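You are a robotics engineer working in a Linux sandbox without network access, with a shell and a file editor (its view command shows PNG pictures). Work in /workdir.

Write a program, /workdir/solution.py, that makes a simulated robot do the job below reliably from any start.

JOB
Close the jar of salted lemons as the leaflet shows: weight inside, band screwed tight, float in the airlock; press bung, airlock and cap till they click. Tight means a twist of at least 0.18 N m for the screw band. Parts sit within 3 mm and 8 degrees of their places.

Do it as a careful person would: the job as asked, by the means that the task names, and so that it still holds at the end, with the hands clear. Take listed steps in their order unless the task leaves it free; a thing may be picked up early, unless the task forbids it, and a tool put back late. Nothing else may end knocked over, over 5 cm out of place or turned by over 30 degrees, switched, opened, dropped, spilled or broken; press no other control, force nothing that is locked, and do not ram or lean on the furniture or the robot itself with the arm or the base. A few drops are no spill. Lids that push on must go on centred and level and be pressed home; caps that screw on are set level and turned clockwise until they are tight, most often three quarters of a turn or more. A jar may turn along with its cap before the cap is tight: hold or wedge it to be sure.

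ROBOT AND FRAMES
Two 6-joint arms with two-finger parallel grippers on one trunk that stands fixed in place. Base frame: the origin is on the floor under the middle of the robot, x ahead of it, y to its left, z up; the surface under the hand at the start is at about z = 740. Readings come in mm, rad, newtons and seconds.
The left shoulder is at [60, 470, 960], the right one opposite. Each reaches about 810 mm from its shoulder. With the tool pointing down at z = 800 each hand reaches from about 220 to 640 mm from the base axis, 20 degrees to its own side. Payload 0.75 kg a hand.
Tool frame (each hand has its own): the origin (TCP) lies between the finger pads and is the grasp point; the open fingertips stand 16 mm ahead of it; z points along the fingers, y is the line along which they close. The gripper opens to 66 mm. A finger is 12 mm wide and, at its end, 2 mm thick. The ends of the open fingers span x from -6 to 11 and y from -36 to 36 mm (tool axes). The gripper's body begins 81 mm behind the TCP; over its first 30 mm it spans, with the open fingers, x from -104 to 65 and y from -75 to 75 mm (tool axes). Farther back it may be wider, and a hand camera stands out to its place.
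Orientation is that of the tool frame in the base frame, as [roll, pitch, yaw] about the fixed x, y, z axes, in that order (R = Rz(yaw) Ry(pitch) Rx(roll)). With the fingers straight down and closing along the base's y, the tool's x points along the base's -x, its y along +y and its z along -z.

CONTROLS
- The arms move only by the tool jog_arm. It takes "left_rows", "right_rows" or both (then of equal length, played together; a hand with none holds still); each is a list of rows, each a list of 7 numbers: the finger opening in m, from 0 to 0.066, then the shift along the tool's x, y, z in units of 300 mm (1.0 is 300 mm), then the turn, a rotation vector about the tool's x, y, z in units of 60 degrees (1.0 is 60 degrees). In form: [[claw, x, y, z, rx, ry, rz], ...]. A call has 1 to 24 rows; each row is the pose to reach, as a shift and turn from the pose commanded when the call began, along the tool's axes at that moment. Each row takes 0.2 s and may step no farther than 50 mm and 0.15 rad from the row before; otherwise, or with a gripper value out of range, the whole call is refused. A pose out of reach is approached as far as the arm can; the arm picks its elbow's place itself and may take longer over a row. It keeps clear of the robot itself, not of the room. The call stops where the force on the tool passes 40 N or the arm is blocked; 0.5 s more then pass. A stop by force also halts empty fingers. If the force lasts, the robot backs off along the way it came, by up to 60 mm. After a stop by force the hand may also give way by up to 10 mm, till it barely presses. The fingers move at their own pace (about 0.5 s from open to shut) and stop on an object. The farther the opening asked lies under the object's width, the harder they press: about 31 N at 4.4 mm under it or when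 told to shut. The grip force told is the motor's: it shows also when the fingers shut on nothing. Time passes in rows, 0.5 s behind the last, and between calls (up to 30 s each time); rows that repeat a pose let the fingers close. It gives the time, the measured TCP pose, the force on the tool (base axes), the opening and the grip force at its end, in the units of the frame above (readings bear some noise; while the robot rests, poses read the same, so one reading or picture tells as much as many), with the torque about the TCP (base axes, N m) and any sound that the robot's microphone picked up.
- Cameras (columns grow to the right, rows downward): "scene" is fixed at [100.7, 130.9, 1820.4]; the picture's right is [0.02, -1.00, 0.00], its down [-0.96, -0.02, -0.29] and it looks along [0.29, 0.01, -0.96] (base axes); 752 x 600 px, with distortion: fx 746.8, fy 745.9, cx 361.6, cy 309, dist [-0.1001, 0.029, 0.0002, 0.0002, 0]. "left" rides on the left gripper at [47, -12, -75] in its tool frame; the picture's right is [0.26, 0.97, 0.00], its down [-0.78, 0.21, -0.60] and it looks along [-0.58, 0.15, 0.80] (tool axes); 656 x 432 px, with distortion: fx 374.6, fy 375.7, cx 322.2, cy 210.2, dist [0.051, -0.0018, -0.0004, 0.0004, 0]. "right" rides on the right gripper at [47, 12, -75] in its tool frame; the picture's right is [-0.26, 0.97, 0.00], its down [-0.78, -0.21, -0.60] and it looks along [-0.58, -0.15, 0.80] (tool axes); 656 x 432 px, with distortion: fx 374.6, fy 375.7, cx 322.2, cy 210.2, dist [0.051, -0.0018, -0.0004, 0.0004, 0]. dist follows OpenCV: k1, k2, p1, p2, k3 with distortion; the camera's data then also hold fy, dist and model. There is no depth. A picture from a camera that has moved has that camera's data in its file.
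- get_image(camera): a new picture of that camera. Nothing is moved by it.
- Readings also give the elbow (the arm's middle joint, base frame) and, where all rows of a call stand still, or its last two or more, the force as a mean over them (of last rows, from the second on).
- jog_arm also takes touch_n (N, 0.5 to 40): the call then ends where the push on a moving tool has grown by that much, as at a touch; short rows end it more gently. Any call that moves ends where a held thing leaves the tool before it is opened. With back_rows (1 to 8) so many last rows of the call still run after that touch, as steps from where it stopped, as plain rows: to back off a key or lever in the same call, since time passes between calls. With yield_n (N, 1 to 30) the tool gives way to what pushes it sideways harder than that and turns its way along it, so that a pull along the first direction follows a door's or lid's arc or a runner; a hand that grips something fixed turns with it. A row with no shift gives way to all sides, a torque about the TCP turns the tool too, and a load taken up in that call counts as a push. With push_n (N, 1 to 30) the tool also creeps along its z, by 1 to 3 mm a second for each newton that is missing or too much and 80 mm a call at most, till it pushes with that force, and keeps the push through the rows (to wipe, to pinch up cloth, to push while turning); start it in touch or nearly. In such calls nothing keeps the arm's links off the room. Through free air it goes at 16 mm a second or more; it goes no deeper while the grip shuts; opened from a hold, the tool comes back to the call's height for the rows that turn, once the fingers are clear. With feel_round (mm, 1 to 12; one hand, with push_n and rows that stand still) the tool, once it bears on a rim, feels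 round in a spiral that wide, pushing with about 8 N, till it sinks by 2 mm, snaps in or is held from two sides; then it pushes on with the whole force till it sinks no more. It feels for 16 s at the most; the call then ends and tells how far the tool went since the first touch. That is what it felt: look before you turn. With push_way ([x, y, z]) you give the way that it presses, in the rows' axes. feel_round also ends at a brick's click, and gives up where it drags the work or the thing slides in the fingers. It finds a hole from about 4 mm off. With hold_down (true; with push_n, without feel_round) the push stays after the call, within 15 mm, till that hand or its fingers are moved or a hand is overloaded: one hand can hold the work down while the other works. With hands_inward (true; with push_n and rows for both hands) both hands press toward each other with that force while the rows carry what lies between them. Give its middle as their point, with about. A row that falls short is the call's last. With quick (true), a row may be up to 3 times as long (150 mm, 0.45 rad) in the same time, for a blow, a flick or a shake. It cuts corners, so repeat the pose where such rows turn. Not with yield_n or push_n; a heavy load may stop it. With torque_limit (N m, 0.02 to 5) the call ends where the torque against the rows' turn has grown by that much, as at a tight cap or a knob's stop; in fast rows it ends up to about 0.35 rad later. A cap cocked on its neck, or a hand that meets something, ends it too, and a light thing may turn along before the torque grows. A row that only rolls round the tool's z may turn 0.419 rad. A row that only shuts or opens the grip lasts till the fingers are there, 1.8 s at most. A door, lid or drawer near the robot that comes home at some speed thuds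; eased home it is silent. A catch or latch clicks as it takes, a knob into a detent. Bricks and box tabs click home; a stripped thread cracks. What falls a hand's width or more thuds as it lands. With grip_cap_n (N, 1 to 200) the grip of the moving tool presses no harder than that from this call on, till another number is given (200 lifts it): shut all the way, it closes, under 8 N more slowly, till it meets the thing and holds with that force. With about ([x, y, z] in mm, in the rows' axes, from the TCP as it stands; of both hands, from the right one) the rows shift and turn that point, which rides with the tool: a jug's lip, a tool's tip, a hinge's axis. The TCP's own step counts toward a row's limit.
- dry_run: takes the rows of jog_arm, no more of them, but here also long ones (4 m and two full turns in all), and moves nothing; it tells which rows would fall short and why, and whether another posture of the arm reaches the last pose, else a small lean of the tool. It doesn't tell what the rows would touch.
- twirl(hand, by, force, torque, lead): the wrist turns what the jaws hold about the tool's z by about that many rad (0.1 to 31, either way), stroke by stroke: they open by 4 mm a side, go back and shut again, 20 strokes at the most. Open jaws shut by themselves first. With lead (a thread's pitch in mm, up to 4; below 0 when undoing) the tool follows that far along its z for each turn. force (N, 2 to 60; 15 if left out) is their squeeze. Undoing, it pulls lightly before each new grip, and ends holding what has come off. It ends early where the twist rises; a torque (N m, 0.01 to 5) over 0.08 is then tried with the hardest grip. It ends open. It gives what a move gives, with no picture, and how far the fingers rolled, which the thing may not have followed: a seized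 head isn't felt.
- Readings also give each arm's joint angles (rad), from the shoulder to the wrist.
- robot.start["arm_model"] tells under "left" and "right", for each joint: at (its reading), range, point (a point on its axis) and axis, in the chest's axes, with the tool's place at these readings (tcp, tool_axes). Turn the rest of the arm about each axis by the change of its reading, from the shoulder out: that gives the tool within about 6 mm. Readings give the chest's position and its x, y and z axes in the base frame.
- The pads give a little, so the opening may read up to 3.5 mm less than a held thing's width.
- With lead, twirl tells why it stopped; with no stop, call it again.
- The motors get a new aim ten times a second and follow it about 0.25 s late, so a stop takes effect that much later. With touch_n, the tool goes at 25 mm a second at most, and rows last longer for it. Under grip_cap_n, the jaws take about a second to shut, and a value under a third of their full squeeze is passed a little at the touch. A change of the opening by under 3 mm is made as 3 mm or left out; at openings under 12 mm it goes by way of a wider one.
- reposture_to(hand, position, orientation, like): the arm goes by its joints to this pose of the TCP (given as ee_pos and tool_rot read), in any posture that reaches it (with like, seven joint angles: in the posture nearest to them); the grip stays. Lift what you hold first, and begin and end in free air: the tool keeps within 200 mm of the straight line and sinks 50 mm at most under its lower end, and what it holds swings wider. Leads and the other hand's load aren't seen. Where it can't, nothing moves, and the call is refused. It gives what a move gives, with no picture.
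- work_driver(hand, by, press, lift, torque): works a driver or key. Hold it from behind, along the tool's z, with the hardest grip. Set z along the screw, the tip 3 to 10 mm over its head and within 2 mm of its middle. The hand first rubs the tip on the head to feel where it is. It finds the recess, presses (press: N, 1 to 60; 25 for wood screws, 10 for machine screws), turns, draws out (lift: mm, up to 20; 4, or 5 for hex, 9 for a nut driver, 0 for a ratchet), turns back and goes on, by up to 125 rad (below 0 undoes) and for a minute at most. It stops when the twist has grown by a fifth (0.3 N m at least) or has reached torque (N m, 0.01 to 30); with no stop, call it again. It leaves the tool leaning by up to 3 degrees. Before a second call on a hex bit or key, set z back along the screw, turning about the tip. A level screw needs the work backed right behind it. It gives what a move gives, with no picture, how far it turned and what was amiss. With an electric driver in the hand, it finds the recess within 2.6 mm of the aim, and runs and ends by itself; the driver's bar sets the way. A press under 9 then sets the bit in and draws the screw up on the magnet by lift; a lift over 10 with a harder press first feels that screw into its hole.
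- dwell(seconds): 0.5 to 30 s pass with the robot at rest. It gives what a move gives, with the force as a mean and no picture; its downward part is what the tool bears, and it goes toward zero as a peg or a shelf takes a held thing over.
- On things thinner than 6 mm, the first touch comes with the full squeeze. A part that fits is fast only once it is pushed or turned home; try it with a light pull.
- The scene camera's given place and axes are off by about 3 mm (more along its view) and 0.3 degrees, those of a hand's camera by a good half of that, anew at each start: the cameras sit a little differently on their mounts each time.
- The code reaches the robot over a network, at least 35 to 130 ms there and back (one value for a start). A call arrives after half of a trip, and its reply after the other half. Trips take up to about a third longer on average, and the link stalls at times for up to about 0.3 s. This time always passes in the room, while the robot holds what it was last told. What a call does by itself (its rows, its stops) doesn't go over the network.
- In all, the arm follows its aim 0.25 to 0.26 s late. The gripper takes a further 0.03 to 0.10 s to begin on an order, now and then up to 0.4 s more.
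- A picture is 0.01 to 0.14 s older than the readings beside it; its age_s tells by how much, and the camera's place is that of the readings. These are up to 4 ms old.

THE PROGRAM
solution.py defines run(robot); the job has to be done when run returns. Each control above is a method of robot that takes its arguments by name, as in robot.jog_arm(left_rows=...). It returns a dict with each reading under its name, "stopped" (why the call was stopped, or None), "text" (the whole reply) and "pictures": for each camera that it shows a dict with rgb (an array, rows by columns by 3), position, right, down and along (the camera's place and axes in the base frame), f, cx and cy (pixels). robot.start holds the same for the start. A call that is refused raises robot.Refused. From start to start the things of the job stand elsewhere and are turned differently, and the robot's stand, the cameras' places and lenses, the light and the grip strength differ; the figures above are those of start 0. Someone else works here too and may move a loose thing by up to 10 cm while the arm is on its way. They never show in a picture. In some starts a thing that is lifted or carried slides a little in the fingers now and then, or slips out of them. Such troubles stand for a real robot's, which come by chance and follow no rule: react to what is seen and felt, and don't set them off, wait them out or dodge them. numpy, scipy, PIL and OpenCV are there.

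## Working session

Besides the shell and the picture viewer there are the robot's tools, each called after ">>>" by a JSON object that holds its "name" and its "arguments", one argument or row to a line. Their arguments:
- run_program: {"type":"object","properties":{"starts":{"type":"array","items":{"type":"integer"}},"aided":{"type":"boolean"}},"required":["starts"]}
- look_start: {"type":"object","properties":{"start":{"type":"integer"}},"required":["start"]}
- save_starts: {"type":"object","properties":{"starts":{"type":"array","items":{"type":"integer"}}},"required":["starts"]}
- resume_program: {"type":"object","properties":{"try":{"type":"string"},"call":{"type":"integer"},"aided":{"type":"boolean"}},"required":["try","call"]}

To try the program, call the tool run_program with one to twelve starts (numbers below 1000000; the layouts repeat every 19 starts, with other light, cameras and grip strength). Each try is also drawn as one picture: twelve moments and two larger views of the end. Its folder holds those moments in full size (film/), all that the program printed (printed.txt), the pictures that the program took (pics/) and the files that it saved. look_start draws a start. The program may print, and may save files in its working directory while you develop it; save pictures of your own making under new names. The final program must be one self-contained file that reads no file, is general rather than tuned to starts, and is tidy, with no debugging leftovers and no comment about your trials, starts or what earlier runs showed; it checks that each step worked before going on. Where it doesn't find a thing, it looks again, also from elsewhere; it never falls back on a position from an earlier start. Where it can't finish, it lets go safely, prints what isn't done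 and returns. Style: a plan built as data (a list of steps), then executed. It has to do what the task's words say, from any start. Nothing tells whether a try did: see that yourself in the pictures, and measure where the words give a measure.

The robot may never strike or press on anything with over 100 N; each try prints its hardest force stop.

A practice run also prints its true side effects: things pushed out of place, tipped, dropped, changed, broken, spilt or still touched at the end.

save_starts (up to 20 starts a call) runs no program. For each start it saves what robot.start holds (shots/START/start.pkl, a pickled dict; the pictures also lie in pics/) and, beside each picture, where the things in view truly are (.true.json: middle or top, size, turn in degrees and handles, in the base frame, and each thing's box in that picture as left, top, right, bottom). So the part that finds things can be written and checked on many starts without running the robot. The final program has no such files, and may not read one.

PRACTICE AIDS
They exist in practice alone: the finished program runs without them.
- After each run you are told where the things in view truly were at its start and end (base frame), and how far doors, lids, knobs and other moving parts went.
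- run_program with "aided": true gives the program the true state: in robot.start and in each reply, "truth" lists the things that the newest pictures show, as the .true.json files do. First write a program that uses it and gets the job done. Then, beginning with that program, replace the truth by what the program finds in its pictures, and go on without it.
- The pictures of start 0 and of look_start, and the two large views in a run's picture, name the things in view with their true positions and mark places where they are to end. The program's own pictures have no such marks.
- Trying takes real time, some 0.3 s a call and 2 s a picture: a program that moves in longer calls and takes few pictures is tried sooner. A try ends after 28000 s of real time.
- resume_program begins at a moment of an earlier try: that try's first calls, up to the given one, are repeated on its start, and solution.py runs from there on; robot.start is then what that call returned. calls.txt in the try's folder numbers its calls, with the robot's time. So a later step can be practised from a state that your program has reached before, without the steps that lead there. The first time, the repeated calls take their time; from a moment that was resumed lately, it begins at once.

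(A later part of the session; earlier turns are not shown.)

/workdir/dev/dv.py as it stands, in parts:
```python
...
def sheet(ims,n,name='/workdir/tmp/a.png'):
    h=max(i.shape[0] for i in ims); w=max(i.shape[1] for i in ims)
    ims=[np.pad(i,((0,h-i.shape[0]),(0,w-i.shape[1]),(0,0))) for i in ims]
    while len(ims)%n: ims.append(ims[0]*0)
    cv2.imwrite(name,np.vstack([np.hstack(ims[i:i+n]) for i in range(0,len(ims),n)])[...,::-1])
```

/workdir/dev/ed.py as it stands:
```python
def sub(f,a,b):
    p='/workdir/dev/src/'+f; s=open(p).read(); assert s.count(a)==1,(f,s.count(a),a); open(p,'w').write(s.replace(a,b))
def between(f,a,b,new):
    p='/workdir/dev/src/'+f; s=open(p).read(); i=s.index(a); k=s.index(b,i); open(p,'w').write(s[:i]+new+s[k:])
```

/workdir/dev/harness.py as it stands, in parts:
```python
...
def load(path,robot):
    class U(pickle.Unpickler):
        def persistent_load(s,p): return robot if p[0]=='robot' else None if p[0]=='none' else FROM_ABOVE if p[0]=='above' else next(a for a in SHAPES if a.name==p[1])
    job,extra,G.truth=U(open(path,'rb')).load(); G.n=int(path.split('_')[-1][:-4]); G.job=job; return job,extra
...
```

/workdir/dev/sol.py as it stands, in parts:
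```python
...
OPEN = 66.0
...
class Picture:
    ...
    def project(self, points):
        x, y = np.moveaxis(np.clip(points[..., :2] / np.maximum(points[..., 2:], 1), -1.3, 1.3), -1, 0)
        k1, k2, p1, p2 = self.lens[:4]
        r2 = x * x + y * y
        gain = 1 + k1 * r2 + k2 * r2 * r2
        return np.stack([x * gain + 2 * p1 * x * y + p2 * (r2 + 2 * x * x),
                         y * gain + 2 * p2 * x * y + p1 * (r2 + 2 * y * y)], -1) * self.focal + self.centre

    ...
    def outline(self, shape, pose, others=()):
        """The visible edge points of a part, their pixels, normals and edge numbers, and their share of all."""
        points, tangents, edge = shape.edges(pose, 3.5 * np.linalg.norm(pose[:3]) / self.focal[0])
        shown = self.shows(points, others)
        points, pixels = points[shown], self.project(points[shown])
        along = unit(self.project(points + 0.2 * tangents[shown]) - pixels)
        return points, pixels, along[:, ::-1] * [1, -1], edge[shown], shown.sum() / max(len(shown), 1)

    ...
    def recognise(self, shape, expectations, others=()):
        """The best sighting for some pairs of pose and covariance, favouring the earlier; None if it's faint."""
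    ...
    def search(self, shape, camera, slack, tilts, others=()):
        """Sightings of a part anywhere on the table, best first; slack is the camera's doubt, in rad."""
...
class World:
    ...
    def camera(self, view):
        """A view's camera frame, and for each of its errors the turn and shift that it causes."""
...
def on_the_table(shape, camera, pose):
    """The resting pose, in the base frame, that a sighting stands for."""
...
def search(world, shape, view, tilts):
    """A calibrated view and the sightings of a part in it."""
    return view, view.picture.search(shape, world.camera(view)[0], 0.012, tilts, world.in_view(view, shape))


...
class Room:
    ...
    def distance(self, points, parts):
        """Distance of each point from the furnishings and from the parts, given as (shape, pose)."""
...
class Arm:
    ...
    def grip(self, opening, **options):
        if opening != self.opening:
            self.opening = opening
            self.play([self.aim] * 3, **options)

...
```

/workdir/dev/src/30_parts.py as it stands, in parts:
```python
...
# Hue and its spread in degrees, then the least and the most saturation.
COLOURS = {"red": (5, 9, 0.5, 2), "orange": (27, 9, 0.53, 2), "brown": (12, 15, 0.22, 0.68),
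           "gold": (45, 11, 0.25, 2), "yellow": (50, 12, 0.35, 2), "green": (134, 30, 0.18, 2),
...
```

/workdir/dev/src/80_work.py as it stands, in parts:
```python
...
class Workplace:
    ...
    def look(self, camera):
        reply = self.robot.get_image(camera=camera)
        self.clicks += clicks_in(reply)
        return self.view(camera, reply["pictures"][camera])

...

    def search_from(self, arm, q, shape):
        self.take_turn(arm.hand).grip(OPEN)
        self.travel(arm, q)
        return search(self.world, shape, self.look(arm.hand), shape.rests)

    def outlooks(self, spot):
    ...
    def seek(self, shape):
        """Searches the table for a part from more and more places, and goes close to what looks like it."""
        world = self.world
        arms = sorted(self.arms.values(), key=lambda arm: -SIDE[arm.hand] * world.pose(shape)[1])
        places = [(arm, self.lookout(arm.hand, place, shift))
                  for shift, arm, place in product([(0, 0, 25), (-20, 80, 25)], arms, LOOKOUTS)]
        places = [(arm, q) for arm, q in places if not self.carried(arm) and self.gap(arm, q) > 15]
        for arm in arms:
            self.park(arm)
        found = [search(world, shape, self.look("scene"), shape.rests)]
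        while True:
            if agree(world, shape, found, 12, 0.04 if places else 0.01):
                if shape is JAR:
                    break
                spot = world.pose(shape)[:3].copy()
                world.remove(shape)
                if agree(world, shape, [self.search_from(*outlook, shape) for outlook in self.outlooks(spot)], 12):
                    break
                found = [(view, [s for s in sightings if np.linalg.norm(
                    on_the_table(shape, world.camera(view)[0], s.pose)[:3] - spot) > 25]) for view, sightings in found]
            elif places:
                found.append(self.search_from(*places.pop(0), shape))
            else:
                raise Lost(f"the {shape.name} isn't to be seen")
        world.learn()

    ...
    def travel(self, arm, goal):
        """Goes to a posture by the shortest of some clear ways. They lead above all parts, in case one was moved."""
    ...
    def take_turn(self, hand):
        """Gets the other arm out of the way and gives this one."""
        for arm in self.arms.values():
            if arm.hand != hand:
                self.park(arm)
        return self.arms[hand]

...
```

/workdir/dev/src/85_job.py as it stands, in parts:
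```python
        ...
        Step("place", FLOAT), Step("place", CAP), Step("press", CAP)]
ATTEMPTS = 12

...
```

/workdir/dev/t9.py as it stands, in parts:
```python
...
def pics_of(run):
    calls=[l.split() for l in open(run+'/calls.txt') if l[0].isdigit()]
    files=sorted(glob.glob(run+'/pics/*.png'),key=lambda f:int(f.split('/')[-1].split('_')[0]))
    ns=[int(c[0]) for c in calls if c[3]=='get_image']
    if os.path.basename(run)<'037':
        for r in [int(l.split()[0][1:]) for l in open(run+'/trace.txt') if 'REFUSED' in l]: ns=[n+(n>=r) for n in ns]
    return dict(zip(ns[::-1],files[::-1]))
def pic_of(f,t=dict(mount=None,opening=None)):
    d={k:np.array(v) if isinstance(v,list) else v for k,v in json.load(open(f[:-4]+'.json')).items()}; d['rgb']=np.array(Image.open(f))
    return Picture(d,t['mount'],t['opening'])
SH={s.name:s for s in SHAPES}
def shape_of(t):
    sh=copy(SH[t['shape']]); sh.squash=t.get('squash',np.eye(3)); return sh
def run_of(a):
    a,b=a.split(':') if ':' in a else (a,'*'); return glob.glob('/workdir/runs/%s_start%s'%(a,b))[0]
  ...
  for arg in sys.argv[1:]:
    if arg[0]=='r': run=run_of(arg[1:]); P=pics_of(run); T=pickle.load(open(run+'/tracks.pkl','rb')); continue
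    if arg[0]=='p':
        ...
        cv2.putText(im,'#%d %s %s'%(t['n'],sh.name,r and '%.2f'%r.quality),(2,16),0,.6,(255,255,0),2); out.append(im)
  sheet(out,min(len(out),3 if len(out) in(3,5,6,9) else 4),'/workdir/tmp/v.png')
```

```bash
cd /workdir/dev; for a in 080_start1163:479 081_start1174:501 079_start1155:429 079_start1160:603 077_start1127:407 078_start1142:415 078_start1143:406 081_start1180:462; do echo $a $(grep -E "^#${a#*:} " ../runs/${a%:*}/trace.txt | grep -E "cap|float|SEAT|ASTRAY" | cut -c1-60 | tr '\n' '|'); done; cat > t32.py <<'E'
from t9 import *
out=[]; S=400
for a in sys.argv[1:]:
    r,s,n,nm=a.split(':'); run=run_of(r+':'+s); P=pics_of(run)
    for t in pickle.load(open(run+'/tracks.pkl','rb')):
        if t['n']==int(n) and t['shape'].endswith(nm):
            pic=pic_of(P[t['n']],t); sh=shape_of(t); oth=[(SH[a],b) for a,b in t['others']]
            r=pic.recognise(sh,t['exps'],oth)
            if bool(r)==bool(t['r']): continue
            pose=r.pose if r else t['r'][0]
            u=pic.project(pose[:3]); rr=(sh.size*1.6+4)*pic.focal[0]/pose[2]; k=S/2/rr
            im=cv2.warpAffine(pic.rgb,np.array([[k,0,S/2-k*u[0]],[0,k,S/2-k*u[1]]]),(S,S),flags=cv2.INTER_CUBIC)
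            for p in pic.outline(sh,pose,oth)[1]: cv2.circle(im,tuple(np.round(((p-u)*k+S/2)*16).astype(int)),14,(255,0,255),-1,cv2.LINE_AA,4)
            cv2.putText(im,'%s %s n%d'%(a[4:],'gained %.2f'%r.quality if r else 'lost',len(t['exps'])),(2,16),0,.55,(255,255,0),2); out.append(im)
sheet(out,5,'/workdir/tmp/v.png')
E
python t32.py 080:1163:479:cap 081:1174:501:cap 079:1155:429:cap 079:1160:603:cap 077:1127:407:float 078:1142:415:float 078:1143:406:float 081:1180:462:float 080:1165:235:band
```

```text
080_start1163:479 #479 see cap q0.68 sh1.00 d [-0.5 -0.2 0.4] tilt [ 1.3 0|#479 see cap q0.35 sh0.26 d [-3.3 -4.2 -3.4] tilt [5.4 5.2|#479 SEAT cap height 196.7 aside 0.9 tilt 1.5 [378.0, 125.0,|#479 est-truth jar[-4. 3. 0.] ight[-5.2 2.8 1.4] lid[-|#479 STEP press cap|
081_start1174:501 #501 see cap q0.65 sh1.00 d [-0.3 -0.3 1. ] tilt [ 0.3 -0|#501 see cap q0.29 sh1.00 d [ 0.7 2.6 -0.4] tilt [ 4.8 -2|#501 SEAT cap height 195.7 aside 0.4 tilt 0.5 [300.0, -51.0,|#501 est-truth jar[ 0.1 0.4 -0. ] ight[-0.3 0.2 0.9] li|#501 STEP press cap|
079_start1155:429 #429 see cap q0.59 sh1.00 d [-0.8 0.2 1.5] tilt [ 0.6 -0|#429 see cap q0.26 sh1.00 d [ 1.2 -0.8 -0.5] tilt [0.4 2.2|#429 SEAT cap height 195.1 aside 0.2 tilt 0.6 [300.0, -51.0,|#429 est-truth jar[ 2.1 -2.4 -0. ] ight[ 1.8 -1.7 1.2] li|#429 STEP press cap|
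079_start1160:603 #603 see cap q0.68 sh0.49 d [ 1. -0.2 0.6] tilt [ 0.6 0|#603 see cap q0.25 sh0.82 d [11.8 20.9 2.2] tilt [ -43.1 |#603 SEAT cap height 195.6 aside 1.0 tilt 0.9 [541.0, 25.0, |#603 est-truth jar[-2.4 -1.8 0.1] ight[-1. -0.8 0.9] li|
077_start1127:407 #407 see float q0.67 sh0.59 d [-0.9 -1. 3.4] tilt [-0.6 |#407 see float NONE|#407 SEAT float height 167.6 aside 3.0 tilt 0.8 [440.0, 113.|#407 est-truth jar[-0.6 0.3 -0.1] cap[-1.3 0.9 0.3] igh|#407 STEP place cap|#407 take cap left c0.7 w38 lean 40 head 310 open 54 q[ 1. |
078_start1142:415 #415 see float NONE|#415 see float NONE|
078_start1143:406 #406 see float q0.34 sh0.56 d [ 2.2 0.5 -0.4] tilt [-0.6 |#406 see float NONE|#406 SEAT float height 169.7 aside 2.0 tilt 0.6 [367.0, 3.0,|#406 est-truth jar[ 4.3 -0.5 -0. ] cap[ 4.2 -0.6 0.5] igh|#406 STEP place cap|#406 take cap right c0.1 w38 lean 16 head 30 open 54 q[ 1. |
081_start1180:462 #462 see float NONE|#462 see float NONE|
```

View /workdir/tmp/v.png

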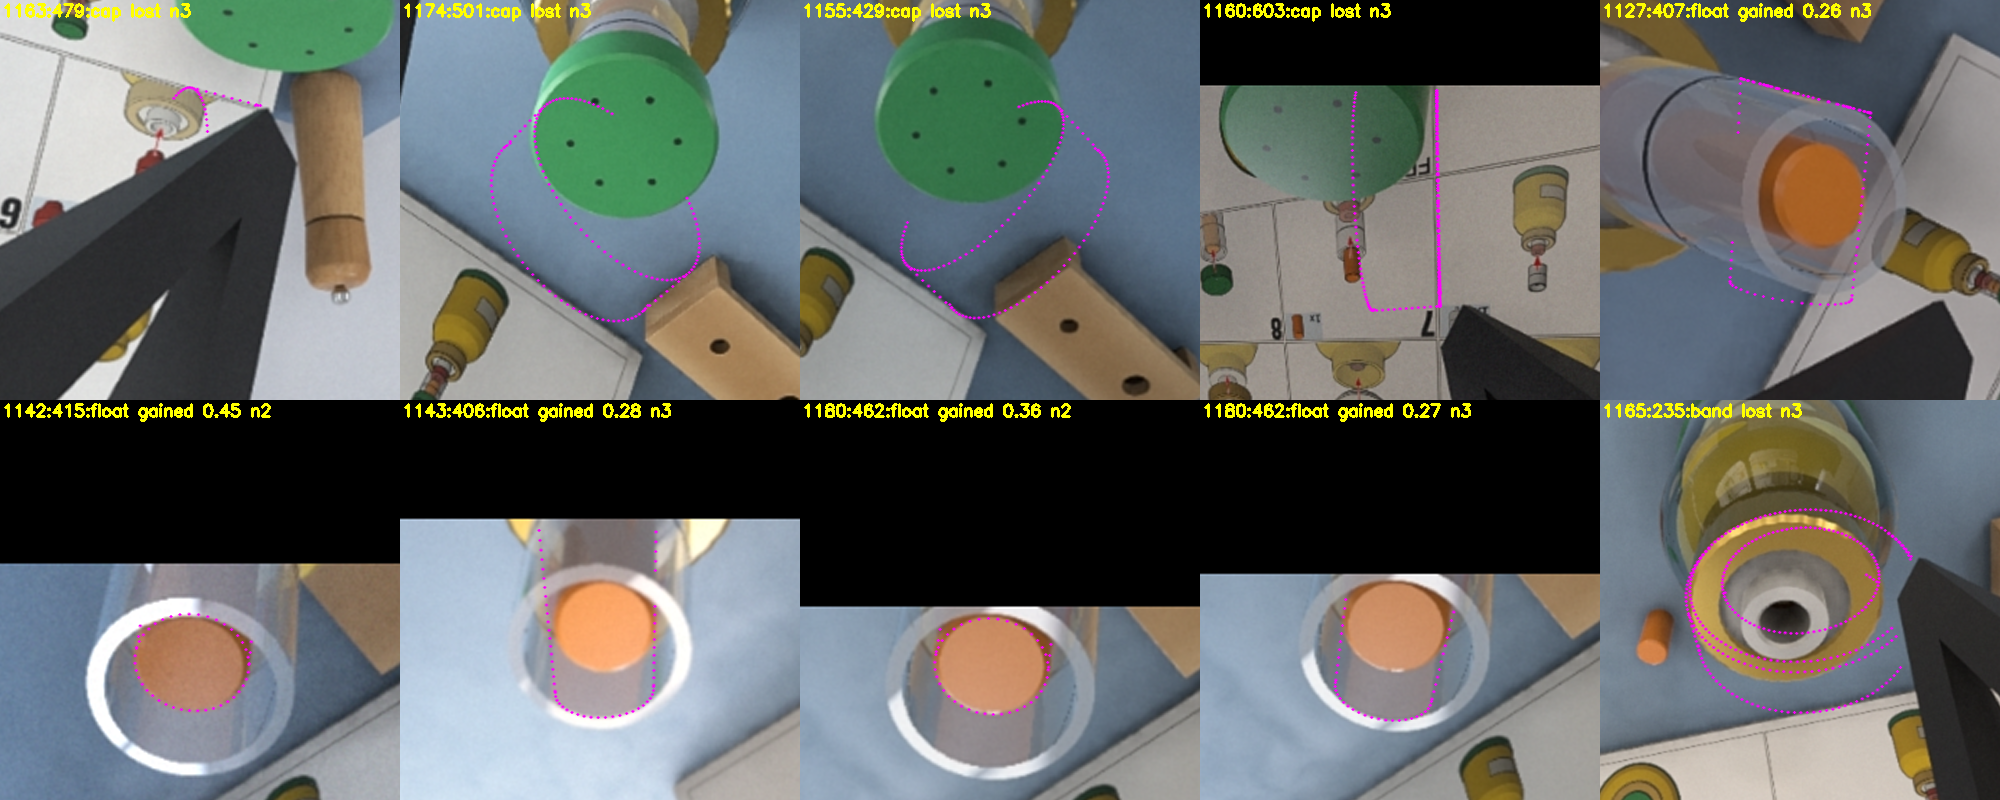

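```bash
cd /workdir/dev; cat > /tmp/e.py <<'E'
from ed import *
sub('30_parts.py','"orange": (27, 9, 0.53, 2)','"orange": (27, 9, 0.5, 2)')
sub('85_job.py','ATTEMPTS = 12','ATTEMPTS = 16')
sub('80_work.py','''    def search_from(self, arm, q, shape):
        self.take_turn(arm.hand).grip(OPEN)
        self.travel(arm, q)
        return search(self.world, shape, self.look(arm.hand), shape.rests)
''','''    def scan(self, camera, shape):
        """A new view and the sightings of a part in it, without those inside a furnishing, such as drawings."""
        view, sightings = search(self.world, shape, self.look(camera), shape.rests)
        place = self.world.camera(view)[0]
        return view, [s for s in sightings if self.room.distance(on_the_table(shape, place, s.pose)[None, :3], []) > 0]

    def search_from(self, arm, q, shape):
        self.take_turn(arm.hand).grip(OPEN)
        self.travel(arm, q)
        return self.scan(arm.hand, shape)
''')
sub('80_work.py','found = [search(world, shape, self.look("scene"), shape.rests)]','found = [self.scan("scene", shape)]')
E
PYTHONPATH=. python /tmp/e.py; cd ..; python dev/build.py; cd dev; python t_seek.py 081:1178 441 float 462 2>&1 | cut -c1-150; rm -f trace.txt; cat ../solution.py; cat wrapper.py; cat slips.py
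```

```text
444 487_scene.png [('0.16/1.00', [494, -129, 756, 0, 0, 10]), ('0.14/1.00', [480, -122, 756, 0, 0, -10])]
447 490_right.png [('0.11/1.00', [732, -413, 749, -10, -3, 0]), ('0.11/1.00', [687, -511, 749, -5, 9, 0])]
449 492_right.png [('0.55/1.00', [491, -128, 756, 0, 0, -10]), ('0.48/1.00', [492, -129, 756, 0, 0, 10])]
451 494_right.png [('0.56/1.00', [491, -129, 756, 0, 0, 10]), ('0.55/1.00', [490, -129, 756, 0, 0, -10])]
454 497_right.png [('0.62/1.00', [493, -129, 756, 0, 0, 10]), ('0.50/1.00', [492, -129, 756, 0, 0, -10])]
458 501_right.png [('0.61/1.00', [492, -128, 756, 0, 0, 10]), ('0.50/1.00', [492, -128, 756, 0, 0, -10])]
461 504_right.png [('0.57/1.00', [492, -129, 756, 0, 0, 10]), ('0.55/1.00', [492, -130, 756, 0, 0, -10])]
import sys; sys.path.insert(0,'/workdir/dev')
from slips import slippery
def run(robot): slippery(robot,0.3)
import sys; sys.path.insert(0,'/workdir/dev')
from harness import traced
def run(robot): traced(robot)
"""dev: lets parts fall at random moments"""
from harness import *
import harness
def slippery(robot,p=0.5,only=None):
    rng=np.random.default_rng(int(robot.start['pictures']['scene']['rgb'].sum())%100000)
    todo={s:int(rng.integers(0,5)) for s in SHAPES[1:] if (rng.random()<p if only is None else s in only)}
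    def tick(arm):
        job=G.job
        if job and job.load and job.load.arm is arm and job.load.shape in todo and not getattr(G,'busy',0):
            sh=job.load.shape; todo[sh]-=1
            if todo[sh]<0:
                del todo[sh]; G.busy=1; w=arm.width
                arm.grip(min(66,w+7)); arm.grip(0.0); G.busy=0
                log('!! DROP:',sh.name[-6:],'z%d'%(arm.tool[2,3]-TABLE))
    wrap_(Arm,'swing_to',lambda r,arm,*a: tick(arm)); wrap_(Arm,'move',lambda r,arm,*a: tick(arm))
    traced(robot)
```

```bash
cd /workdir; cp dev/wrapper.py solution.py
```

```text
(no output)
```

>>> {"name": "run_program", "arguments": {
  "starts": [1184,1185,1186,1187,1188,1189,1190,1191,1192,1193,1194,1195],
  "aided": true
}}

```text
start 1184: the program ran to its end; ended at 592 s after 472 calls; force stops 0; side effects: none; picture: runs/082_start1184/film.png
truly, at the start (base frame, mm): lemon jar middle [438.0, 112.0, 807.0], turned 75.0 degrees; brown weight middle [444.0, 12.0, 751.0], turned 5.0 degrees; white jar lid middle [364.0, -46.0, 750.0], turned 175.0 degrees; orange float middle [516.0, 20.0, 756.0], turned 94.0 degrees; screw band middle [637.0, -230.0, 749.0], turned 110.0 degrees; airlock cup middle [440.0, -97.0, 756.0], turned 76.0 degrees; green airlock cap middle [478.0, -92.0, 746.0], turned 119.0 degrees; airlock drainer middle [530.0, 280.0, 754.0], turned -90.0 degrees; leaflet middle [711.0, 60.0, 873.0], turned -90.0 degrees; salt mill middle [740.0, 370.0, 830.0], turned -90.0 degrees
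truly, at the end (base frame, mm): lemon jar middle [439.0, 112.0, 807.0], turned 75.0 degrees; brown weight middle [438.0, 112.0, 855.0], turned -145.0 degrees; white jar lid middle [439.0, 112.0, 879.0], turned 115.0 degrees; orange float middle [438.0, 111.0, 926.0], turned 71.0 degrees; screw band middle [439.0, 112.0, 872.0], turned -111.0 degrees; red bung middle [439.0, 112.0, 890.0], turned 140.0 degrees; airlock cup middle [439.0, 112.0, 915.0], turned 69.0 degrees; green airlock cap middle [439.0, 112.0, 943.0], turned 127.0 degrees; green pizza box lid flap middle [330.0, -695.0, 741.0], turned to 0.0 degrees (shut 90.0, open 0.0); airlock drainer middle [530.0, 280.0, 754.0], turned -90.0 degrees
truly, parts that move: green pizza box lid flap turns from 90 (shut) to 0 (open) degrees: 0 at the start, 0 to 0 on the way, 0 at the end
#106 place the band: the band isn't where it was

start 1185: the program ran to its end; ended at 752 s after 568 calls; force stops 0; side effects: none; picture: runs/082_start1185/film.png
truly, at the start (base frame, mm): lemon jar middle [514.0, -44.0, 807.0], turned -9.0 degrees; brown weight middle [355.0, 21.0, 751.0], turned -103.0 degrees; white jar lid middle [402.0, -78.0, 750.0], turned 89.0 degrees; orange float middle [536.0, 149.0, 756.0], turned 87.0 degrees; screw band middle [379.0, -238.0, 749.0], turned 136.0 degrees; red bung middle [457.0, 102.0, 750.0], turned -24.0 degrees; airlock cup middle [572.0, 209.0, 756.0], turned 160.0 degrees; green airlock cap middle [518.0, -144.0, 746.0], turned -72.0 degrees; airlock drainer middle [539.0, 250.0, 754.0], turned -122.0 degrees; leaflet middle [711.0, 60.0, 873.0], turned -90.0 degrees
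truly, at the end (base frame, mm): lemon jar middle [513.0, -52.0, 807.0], turned -21.0 degrees; white jar lid middle [513.0, -52.0, 879.0], turned 116.0 degrees; orange float middle [511.0, -50.0, 926.0], turned -6.0 degrees; screw band middle [513.0, -52.0, 872.0], turned 104.0 degrees; red bung middle [512.0, -52.0, 889.0], turned -86.0 degrees; airlock cup middle [512.0, -52.0, 915.0], turned -122.0 degrees; green airlock cap middle [512.0, -52.0, 943.0], turned -92.0 degrees; green pizza box lid flap middle [330.0, -695.0, 741.0], turned to 0.0 degrees (shut 90.0, open 0.0); airlock drainer middle [538.0, 251.0, 754.0], turned -121.0 degrees
truly, parts that move: green pizza box lid flap turns from 90 (shut) to 0 (open) degrees: 0 at the start, 0 to 0 on the way, 0 at the end

start 1186: the program ran to its end; ended at 677 s after 540 calls; force stops 0; side effects: none; picture: runs/082_start1186/film.png
truly, at the start (base frame, mm): lemon jar middle [473.0, 2.0, 807.0], turned -85.0 degrees; brown weight middle [354.0, 99.0, 751.0], turned 88.0 degrees; white jar lid middle [321.0, -127.0, 750.0], turned 66.0 degrees; orange float middle [426.0, -205.0, 756.0], turned -42.0 degrees; screw band middle [353.0, -22.0, 749.0], turned 135.0 degrees; red bung middle [324.0, 171.0, 750.0], turned 114.0 degrees; airlock cup middle [430.0, 105.0, 756.0], turned -141.0 degrees; green airlock cap middle [508.0, -325.0, 746.0], turned 23.0 degrees; airlock drainer middle [480.0, 230.0, 754.0], turned -90.0 degrees; leaflet middle [650.0, 45.0, 873.0], turned -88.0 degrees
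truly, at the end (base frame, mm): lemon jar middle [469.0, 2.0, 807.0], turned -90.0 degrees; white jar lid middle [470.0, 3.0, 879.0], turned 172.0 degrees; orange float middle [469.0, 3.0, 926.0], turned -103.0 degrees; screw band middle [469.0, 2.0, 872.0], turned -133.0 degrees; red bung middle [470.0, 3.0, 890.0], turned 166.0 degrees; airlock cup middle [470.0, 3.0, 915.0], turned 140.0 degrees; green airlock cap middle [470.0, 3.0, 943.0], turned 133.0 degrees; airlock drainer middle [480.0, 230.0, 754.0], turned -90.0 degrees; green pizza box lid flap middle [280.0, -745.0, 741.0], turned to 0.0 degrees (shut 90.0, open 0.0)
truly, parts that move: green pizza box lid flap turns from 90 (shut) to 0 (open) degrees: 0 at the start, 0 to 0 on the way, 0 at the end

start 1187: the program ran to its end; ended at 561 s after 462 calls; force stops 0; side effects: none; picture: runs/082_start1187/film.png
truly, at the start (base frame, mm): lemon jar middle [342.0, -125.0, 807.0], turned 157.0 degrees; brown weight middle [455.0, 24.0, 751.0], turned 157.0 degrees; white jar lid middle [596.0, -295.0, 750.0], turned -75.0 degrees; orange float middle [438.0, -191.0, 756.0], turned -62.0 degrees; screw band middle [327.0, 22.0, 749.0], turned 150.0 degrees; red bung middle [395.0, 224.0, 750.0], turned -39.0 degrees; airlock cup middle [308.0, 130.0, 756.0], turned 127.0 degrees; green airlock cap middle [348.0, 113.0, 746.0], turned 171.0 degrees; airlock drainer middle [480.0, 230.0, 754.0], turned -90.0 degrees; leaflet middle [644.0, 33.0, 873.0], turned -95.0 degrees; pot of basil middle [645.0, -550.0, 865.0], turned -70.0 degrees
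truly, at the end (base frame, mm): lemon jar middle [342.0, -125.0, 807.0], turned 157.0 degrees; white jar lid middle [342.0, -125.0, 879.0], turned -158.0 degrees; screw band middle [342.0, -125.0, 872.0], turned -159.0 degrees; red bung middle [342.0, -125.0, 890.0], turned -168.0 degrees; airlock cup middle [342.0, -125.0, 915.0], turned 74.0 degrees; green airlock cap middle [342.0, -125.0, 943.0], turned 161.0 degrees; airlock drainer middle [480.0, 230.0, 754.0], turned -90.0 degrees; green pizza box lid flap middle [280.0, -745.0, 741.0], turned to 0.0 degrees (shut 90.0, open 0.0)
truly, parts that move: green pizza box lid flap turns from 90 (shut) to 0 (open) degrees: 0 at the start, 0 to 0 on the way, 0 at the end
#26 place the weight: the weight isn't where it was

start 1188: the program ran to its end; ended at 726 s after 584 calls; force stops 0; side effects: none; picture: runs/082_start1188/film.png
truly, at the start (base frame, mm): lemon jar middle [527.0, 100.0, 807.0], turned -32.0 degrees; brown weight middle [363.0, 184.0, 751.0], turned 16.0 degrees; white jar lid middle [455.0, -185.0, 750.0], turned 92.0 degrees; orange float middle [564.0, -107.0, 756.0], turned 157.0 degrees; screw band middle [484.0, -48.0, 749.0], turned -166.0 degrees; red bung middle [397.0, 122.0, 750.0], turned 170.0 degrees; airlock cup middle [314.0, 152.0, 756.0], turned -104.0 degrees; green airlock cap middle [567.0, -218.0, 746.0], turned -31.0 degrees; airlock drainer middle [530.0, 280.0, 754.0], turned -90.0 degrees; leaflet middle [711.0, 60.0, 873.0], turned -90.0 degrees
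truly, at the end (base frame, mm): lemon jar middle [524.0, 103.0, 807.0], turned -39.0 degrees; white jar lid middle [524.0, 103.0, 879.0], turned 81.0 degrees; orange float middle [522.0, 104.0, 926.0], turned 156.0 degrees; screw band middle [524.0, 103.0, 872.0], turned -63.0 degrees; red bung middle [524.0, 103.0, 890.0], turned 142.0 degrees; airlock cup middle [524.0, 103.0, 915.0], turned -141.0 degrees; green airlock cap middle [524.0, 103.0, 943.0], turned 11.0 degrees; green pizza box lid flap middle [330.0, -695.0, 741.0], turned to 0.0 degrees (shut 90.0, open 0.0); airlock drainer middle [530.0, 280.0, 754.0], turned -90.0 degrees
truly, parts that move: green pizza box lid flap turns from 90 (shut) to 0 (open) degrees: 0 at the start, 0 to 0 on the way, 0 at the end
#448 place the float: the float isn't where it was

start 1189: the program ran to its end; ended at 601 s after 475 calls; force stops 0; side effects: none; picture: runs/082_start1189/film.png
truly, at the start (base frame, mm): lemon jar middle [382.0, 23.0, 807.0], turned -13.0 degrees; brown weight middle [422.0, 133.0, 751.0], turned 141.0 degrees; white jar lid middle [440.0, -108.0, 750.0], turned -113.0 degrees; orange float middle [330.0, 185.0, 756.0], turned -87.0 degrees; screw band middle [514.0, -255.0, 749.0], turned -79.0 degrees; red bung middle [393.0, 271.0, 750.0], turned -102.0 degrees; airlock cup middle [577.0, 307.0, 756.0], turned -85.0 degrees; green airlock cap middle [502.0, -16.0, 746.0], turned -87.0 degrees; airlock drainer middle [480.0, 280.0, 754.0], turned -90.0 degrees; leaflet middle [649.0, 47.0, 873.0], turned -89.0 degrees
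truly, at the end (base frame, mm): lemon jar middle [380.0, 23.0, 807.0], turned -20.0 degrees; brown weight middle [381.0, 22.0, 855.0], turned -163.0 degrees; white jar lid middle [380.0, 23.0, 879.0], turned 151.0 degrees; orange float middle [382.0, 22.0, 926.0], turned -118.0 degrees; screw band middle [380.0, 23.0, 872.0], turned -142.0 degrees; red bung middle [380.0, 23.0, 890.0], turned 166.0 degrees; airlock cup middle [380.0, 23.0, 915.0], turned 171.0 degrees; green airlock cap middle [380.0, 23.0, 943.0], turned -107.0 degrees; airlock drainer middle [480.0, 280.0, 754.0], turned -90.0 degrees; green pizza box lid flap middle [280.0, -695.0, 741.0], turned to 0.0 degrees (shut 90.0, open 0.0)
truly, parts that move: green pizza box lid flap turns from 90 (shut) to 0 (open) degrees: 0 at the start, 0 to 0 on the way, 0 at the end
#250 place the bung: the bung isn't where it was

start 1190: the program ran to its end; ended at 539 s after 441 calls; force stops 0; side effects: none; picture: runs/082_start1190/film.png
truly, at the start (base frame, mm): lemon jar middle [429.0, 139.0, 807.0], turned 95.0 degrees; brown weight middle [289.0, 265.0, 751.0], turned -70.0 degrees; white jar lid middle [482.0, -199.0, 750.0], turned -149.0 degrees; orange float middle [335.0, 3.0, 756.0], turned -73.0 degrees; screw band middle [373.0, -197.0, 749.0], turned -29.0 degrees; red bung middle [337.0, 128.0, 750.0], turned -15.0 degrees; airlock cup middle [486.0, 390.0, 756.0], turned 79.0 degrees; green airlock cap middle [407.0, -74.0, 746.0], turned 109.0 degrees; leaflet middle [600.0, 78.0, 873.0], turned -91.0 degrees; airlock drainer middle [442.0, 342.0, 754.0], turned -80.0 degrees
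truly, at the end (base frame, mm): lemon jar middle [429.0, 139.0, 807.0], turned 88.0 degrees; brown weight middle [429.0, 139.0, 855.0], turned -77.0 degrees; white jar lid middle [429.0, 139.0, 879.0], turned -46.0 degrees; orange float middle [427.0, 140.0, 926.0], turned -52.0 degrees; screw band middle [429.0, 139.0, 872.0], turned -86.0 degrees; red bung middle [429.0, 139.0, 890.0], turned -113.0 degrees; airlock cup middle [429.0, 139.0, 915.0], turned 38.0 degrees; green airlock cap middle [429.0, 139.0, 943.0], turned 128.0 degrees; airlock drainer middle [442.0, 342.0, 754.0], turned -80.0 degrees; green pizza box lid flap middle [230.0, -645.0, 741.0], turned to 0.0 degrees (shut 90.0, open 0.0); pot of basil middle [595.0, -450.0, 865.0], turned -70.0 degrees; green pizza box right lid wing middle [322.0, -739.0, 741.0], turned to 0.0 degrees (shut 90.0, open 0.0); green pizza box lid middle [230.0, -742.0, 741.0], turned to 0.0 degrees (shut 90.0, open 0.0); salt mill middle [640.0, 420.0, 830.0], turned -90.0 degrees
truly, parts that move: green pizza box lid flap turns from 90 (shut) to 0 (open) degrees: 0 at the start, 0 to 0 on the way, 0 at the end; green pizza box right lid wing turns from 90 (shut) to 0 (open) degrees: 0 at the start, 0 to 0 on the way, 0 at the end; green pizza box lid turns from 90 (shut) to 0 (open) degrees: 0 at the start, 0 to 0 on the way, 0 at the end; green pizza box left lid wing turns from 90 (shut) to 0 (open) degrees: 0 at the start, 0 to 0 on the way, 0 at the end

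start 1191: the program ran to its end; ended at 544 s after 441 calls; force stops 0; side effects: none; picture: runs/082_start1191/film.png
truly, at the start (base frame, mm): lemon jar middle [347.0, -138.0, 807.0], turned 97.0 degrees; brown weight middle [357.0, 158.0, 751.0], turned -62.0 degrees; white jar lid middle [452.0, -181.0, 750.0], turned -22.0 degrees; orange float middle [370.0, -40.0, 756.0], turned 70.0 degrees; screw band middle [290.0, -257.0, 749.0], turned 173.0 degrees; red bung middle [304.0, 13.0, 750.0], turned 150.0 degrees; airlock cup middle [408.0, 53.0, 756.0], turned -99.0 degrees; green airlock cap middle [473.0, -264.0, 746.0], turned 143.0 degrees; leaflet middle [600.0, 79.0, 873.0], turned -91.0 degrees; airlock drainer middle [430.0, 280.0, 754.0], turned -90.0 degrees; pot of basil middle [595.0, -500.0, 865.0], turned -70.0 degrees
truly, at the end (base frame, mm): lemon jar middle [347.0, -140.0, 807.0], turned 87.0 degrees; brown weight middle [347.0, -141.0, 855.0], turned 160.0 degrees; white jar lid middle [347.0, -141.0, 879.0], turned 19.0 degrees; orange float middle [345.0, -141.0, 926.0], turned 167.0 degrees; screw band middle [347.0, -140.0, 872.0], turned 4.0 degrees; red bung middle [347.0, -141.0, 890.0], turned 141.0 degrees; airlock cup middle [347.0, -141.0, 915.0], turned 131.0 degrees; green airlock cap middle [347.0, -141.0, 943.0], turned 173.0 degrees; airlock drainer middle [430.0, 280.0, 754.0], turned -90.0 degrees; green pizza box lid flap middle [230.0, -695.0, 741.0], turned to 0.0 degrees (shut 90.0, open 0.0); pot of basil middle [595.0, -500.0, 865.0], turned -70.0 degrees; salt mill middle [640.0, 370.0, 830.0], turned -90.0 degrees
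truly, parts that move: green pizza box lid flap turns from 90 (shut) to 0 (open) degrees: 0 at the start, 0 to 0 on the way, 0 at the end

start 1192: the program ran to its end; ended at 607 s after 457 calls; force stops 0; side effects: none; picture: runs/082_start1192/film.png
truly, at the start (base frame, mm): lemon jar middle [440.0, 91.0, 807.0], turned 85.0 degrees; brown weight middle [560.0, 385.0, 751.0], turned 68.0 degrees; white jar lid middle [387.0, -209.0, 750.0], turned -179.0 degrees; orange float middle [448.0, -139.0, 756.0], turned 133.0 degrees; screw band middle [322.0, 53.0, 749.0], turned 4.0 degrees; red bung middle [313.0, 134.0, 750.0], turned 173.0 degrees; airlock cup middle [440.0, 262.0, 756.0], turned -100.0 degrees; green airlock cap middle [323.0, -32.0, 746.0], turned 53.0 degrees; airlock drainer middle [422.0, 348.0, 754.0], turned -100.0 degrees; salt mill middle [640.0, 420.0, 830.0], turned -90.0 degrees; leaflet middle [620.0, 122.0, 873.0], turned -90.0 degrees
truly, at the end (base frame, mm): lemon jar middle [441.0, 91.0, 807.0], turned 79.0 degrees; white jar lid middle [441.0, 91.0, 879.0], turned -78.0 degrees; orange float middle [439.0, 90.0, 926.0], turned 123.0 degrees; screw band middle [441.0, 91.0, 872.0], turned 126.0 degrees; red bung middle [441.0, 91.0, 890.0], turned 176.0 degrees; airlock cup middle [441.0, 91.0, 915.0], turned -133.0 degrees; green airlock cap middle [441.0, 91.0, 943.0], turned 73.0 degrees; airlock drainer middle [422.0, 349.0, 754.0], turned -99.0 degrees; green pizza box lid flap middle [230.0, -645.0, 741.0], turned to 0.0 degrees (shut 90.0, open 0.0); pot of basil middle [595.0, -450.0, 865.0], turned -70.0 degrees; green pizza box lid middle [230.0, -742.0, 741.0], turned to 0.0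 degrees (shut 90.0, open 0.0); green pizza box right lid wing middle [322.0, -739.0, 741.0], turned to 0.0 degrees (shut 90.0, open 0.0); salt mill middle [640.0, 420.0, 830.0], turned -90.0 degrees; green pizza box left lid wing middle [138.0, -739.0, 741.0], turned to 0.0 degrees (shut 90.0, open 0.0)
truly, parts that move: green pizza box lid flap turns from 90 (shut) to 0 (open) degrees: 0 at the start, 0 to 0 on the way, 0 at the end; green pizza box right lid wing turns from 90 (shut) to 0 (open) degrees: 0 at the start, 0 to 0 on the way, 0 at the end; green pizza box lid turns from 90 (shut) to 0 (open) degrees: 0 at the start, 0 to 0 on the way, 0 at the end; green pizza box left lid wing turns from 90 (shut) to 0 (open) degrees: 0 at the start, 0 to 0 on the way, 0 at the end

start 1193: the program ran to its end; ended at 575 s after 454 calls; force stops 0; side effects: none; picture: runs/082_start1193/film.png
truly, at the start (base frame, mm): lemon jar middle [299.0, -50.0, 807.0], turned -23.0 degrees; brown weight middle [259.0, 83.0, 751.0], turned 142.0 degrees; white jar lid middle [267.0, -190.0, 750.0], turned 10.0 degrees; orange float middle [418.0, 11.0, 756.0], turned 153.0 degrees; screw band middle [302.0, -353.0, 749.0], turned -161.0 degrees; red bung middle [344.0, 234.0, 750.0], turned 7.0 degrees; airlock cup middle [371.0, 159.0, 756.0], turned 151.0 degrees; green airlock cap middle [257.0, -275.0, 746.0], turned -1.0 degrees; airlock drainer middle [430.0, 187.0, 754.0], turned -91.0 degrees; leaflet middle [599.0, -54.0, 873.0], turned -85.0 degrees; salt mill middle [640.0, 270.0, 830.0], turned -90.0 degrees
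truly, at the end (base frame, mm): lemon jar middle [300.0, -51.0, 807.0], turned -24.0 degrees; white jar lid middle [300.0, -51.0, 879.0], turned 28.0 degrees; screw band middle [300.0, -51.0, 872.0], turned 38.0 degrees; red bung middle [300.0, -51.0, 890.0], turned 16.0 degrees; airlock cup middle [300.0, -51.0, 915.0], turned 36.0 degrees; green airlock cap middle [300.0, -51.0, 943.0], turned 19.0 degrees; airlock drainer middle [430.0, 187.0, 754.0], turned -91.0 degrees; pot of basil middle [595.0, -600.0, 865.0], turned -70.0 degrees
truly, parts that move: green pizza box lid flap turns from 90 (shut) to 0 (open) degrees: 0 at the start, 0 to 0 on the way, 0 at the end

start 1194: the program ran to its end; ended at 600 s after 482 calls; force stops 0; side effects: none; picture: runs/082_start1194/film.png
truly, at the start (base frame, mm): lemon jar middle [410.0, 60.0, 807.0], turned -90.0 degrees; brown weight middle [285.0, 270.0, 751.0], turned 34.0 degrees; white jar lid middle [393.0, -53.0, 750.0], turned 171.0 degrees; orange float middle [330.0, 69.0, 756.0], turned -176.0 degrees; screw band middle [383.0, -136.0, 749.0], turned 176.0 degrees; red bung middle [473.0, 142.0, 750.0], turned -12.0 degrees; airlock cup middle [388.0, 189.0, 756.0], turned -9.0 degrees; green airlock cap middle [342.0, -254.0, 746.0], turned 48.0 degrees; leaflet middle [610.0, -5.0, 873.0], turned -90.0 degrees; airlock drainer middle [430.0, 280.0, 754.0], turned -90.0 degrees; pot of basil middle [595.0, -500.0, 865.0], turned -70.0 degrees
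truly, at the end (base frame, mm): lemon jar middle [410.0, 61.0, 807.0], turned -95.0 degrees; white jar lid middle [410.0, 61.0, 879.0], turned 85.0 degrees; orange float middle [408.0, 62.0, 926.0], turned 124.0 degrees; screw band middle [410.0, 61.0, 872.0], turned 82.0 degrees; red bung middle [410.0, 61.0, 890.0], turned 21.0 degrees; airlock cup middle [410.0, 61.0, 915.0], turned -114.0 degrees; green airlock cap middle [410.0, 61.0, 943.0], turned 168.0 degrees; airlock drainer middle [430.0, 280.0, 754.0], turned -90.0 degrees; green pizza box lid flap middle [230.0, -695.0, 741.0], turned to 0.0 degrees (shut 90.0, open 0.0); pot of basil middle [595.0, -500.0, 865.0], turned -70.0 degrees; salt mill middle [640.0, 370.0, 830.0], turned -90.0 degrees
truly, parts that move: green pizza box lid flap turns from 90 (shut) to 0 (open) degrees: 0 at the start, 0 to 0 on the way, 0 at the end

start 1195: the program ran to its end; ended at 653 s after 530 calls; force stops 0; side effects: none; picture: runs/082_start1195/film.png
truly, at the start (base frame, mm): lemon jar middle [512.0, 62.0, 807.0], turned -80.0 degrees; brown weight middle [394.0, -59.0, 751.0], turned -107.0 degrees; white jar lid middle [371.0, -193.0, 750.0], turned 98.0 degrees; orange float middle [467.0, 173.0, 756.0], turned 134.0 degrees; screw band middle [394.0, 86.0, 749.0], turned 80.0 degrees; red bung middle [415.0, 254.0, 750.0], turned 134.0 degrees; airlock cup middle [346.0, 173.0, 756.0], turned -174.0 degrees; green airlock cap middle [472.0, -165.0, 746.0], turned -56.0 degrees; airlock drainer middle [530.0, 280.0, 754.0], turned -90.0 degrees; leaflet middle [684.0, 50.0, 873.0], turned -91.0 degrees
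truly, at the end (base frame, mm): lemon jar middle [510.0, 64.0, 807.0], turned -82.0 degrees; white jar lid middle [510.0, 64.0, 879.0], turned -4.0 degrees; orange float middle [509.0, 64.0, 926.0], turned 116.0 degrees; screw band middle [510.0, 64.0, 872.0], turned -148.0 degrees; red bung middle [510.0, 64.0, 890.0], turned 82.0 degrees; airlock cup middle [510.0, 64.0, 915.0], turned -137.0 degrees; green airlock cap middle [510.0, 64.0, 943.0], turned -16.0 degrees; green pizza box lid flap middle [330.0, -695.0, 741.0], turned to 0.0 degrees (shut 90.0, open 0.0); airlock drainer middle [530.0, 280.0, 754.0], turned -90.0 degrees
truly, parts that move: green pizza box lid flap turns from 90 (shut) to 0 (open) degrees: 0 at the start, 0 to 0 on the way, 0 at the end
#105 place the band: the band isn't where it was
```

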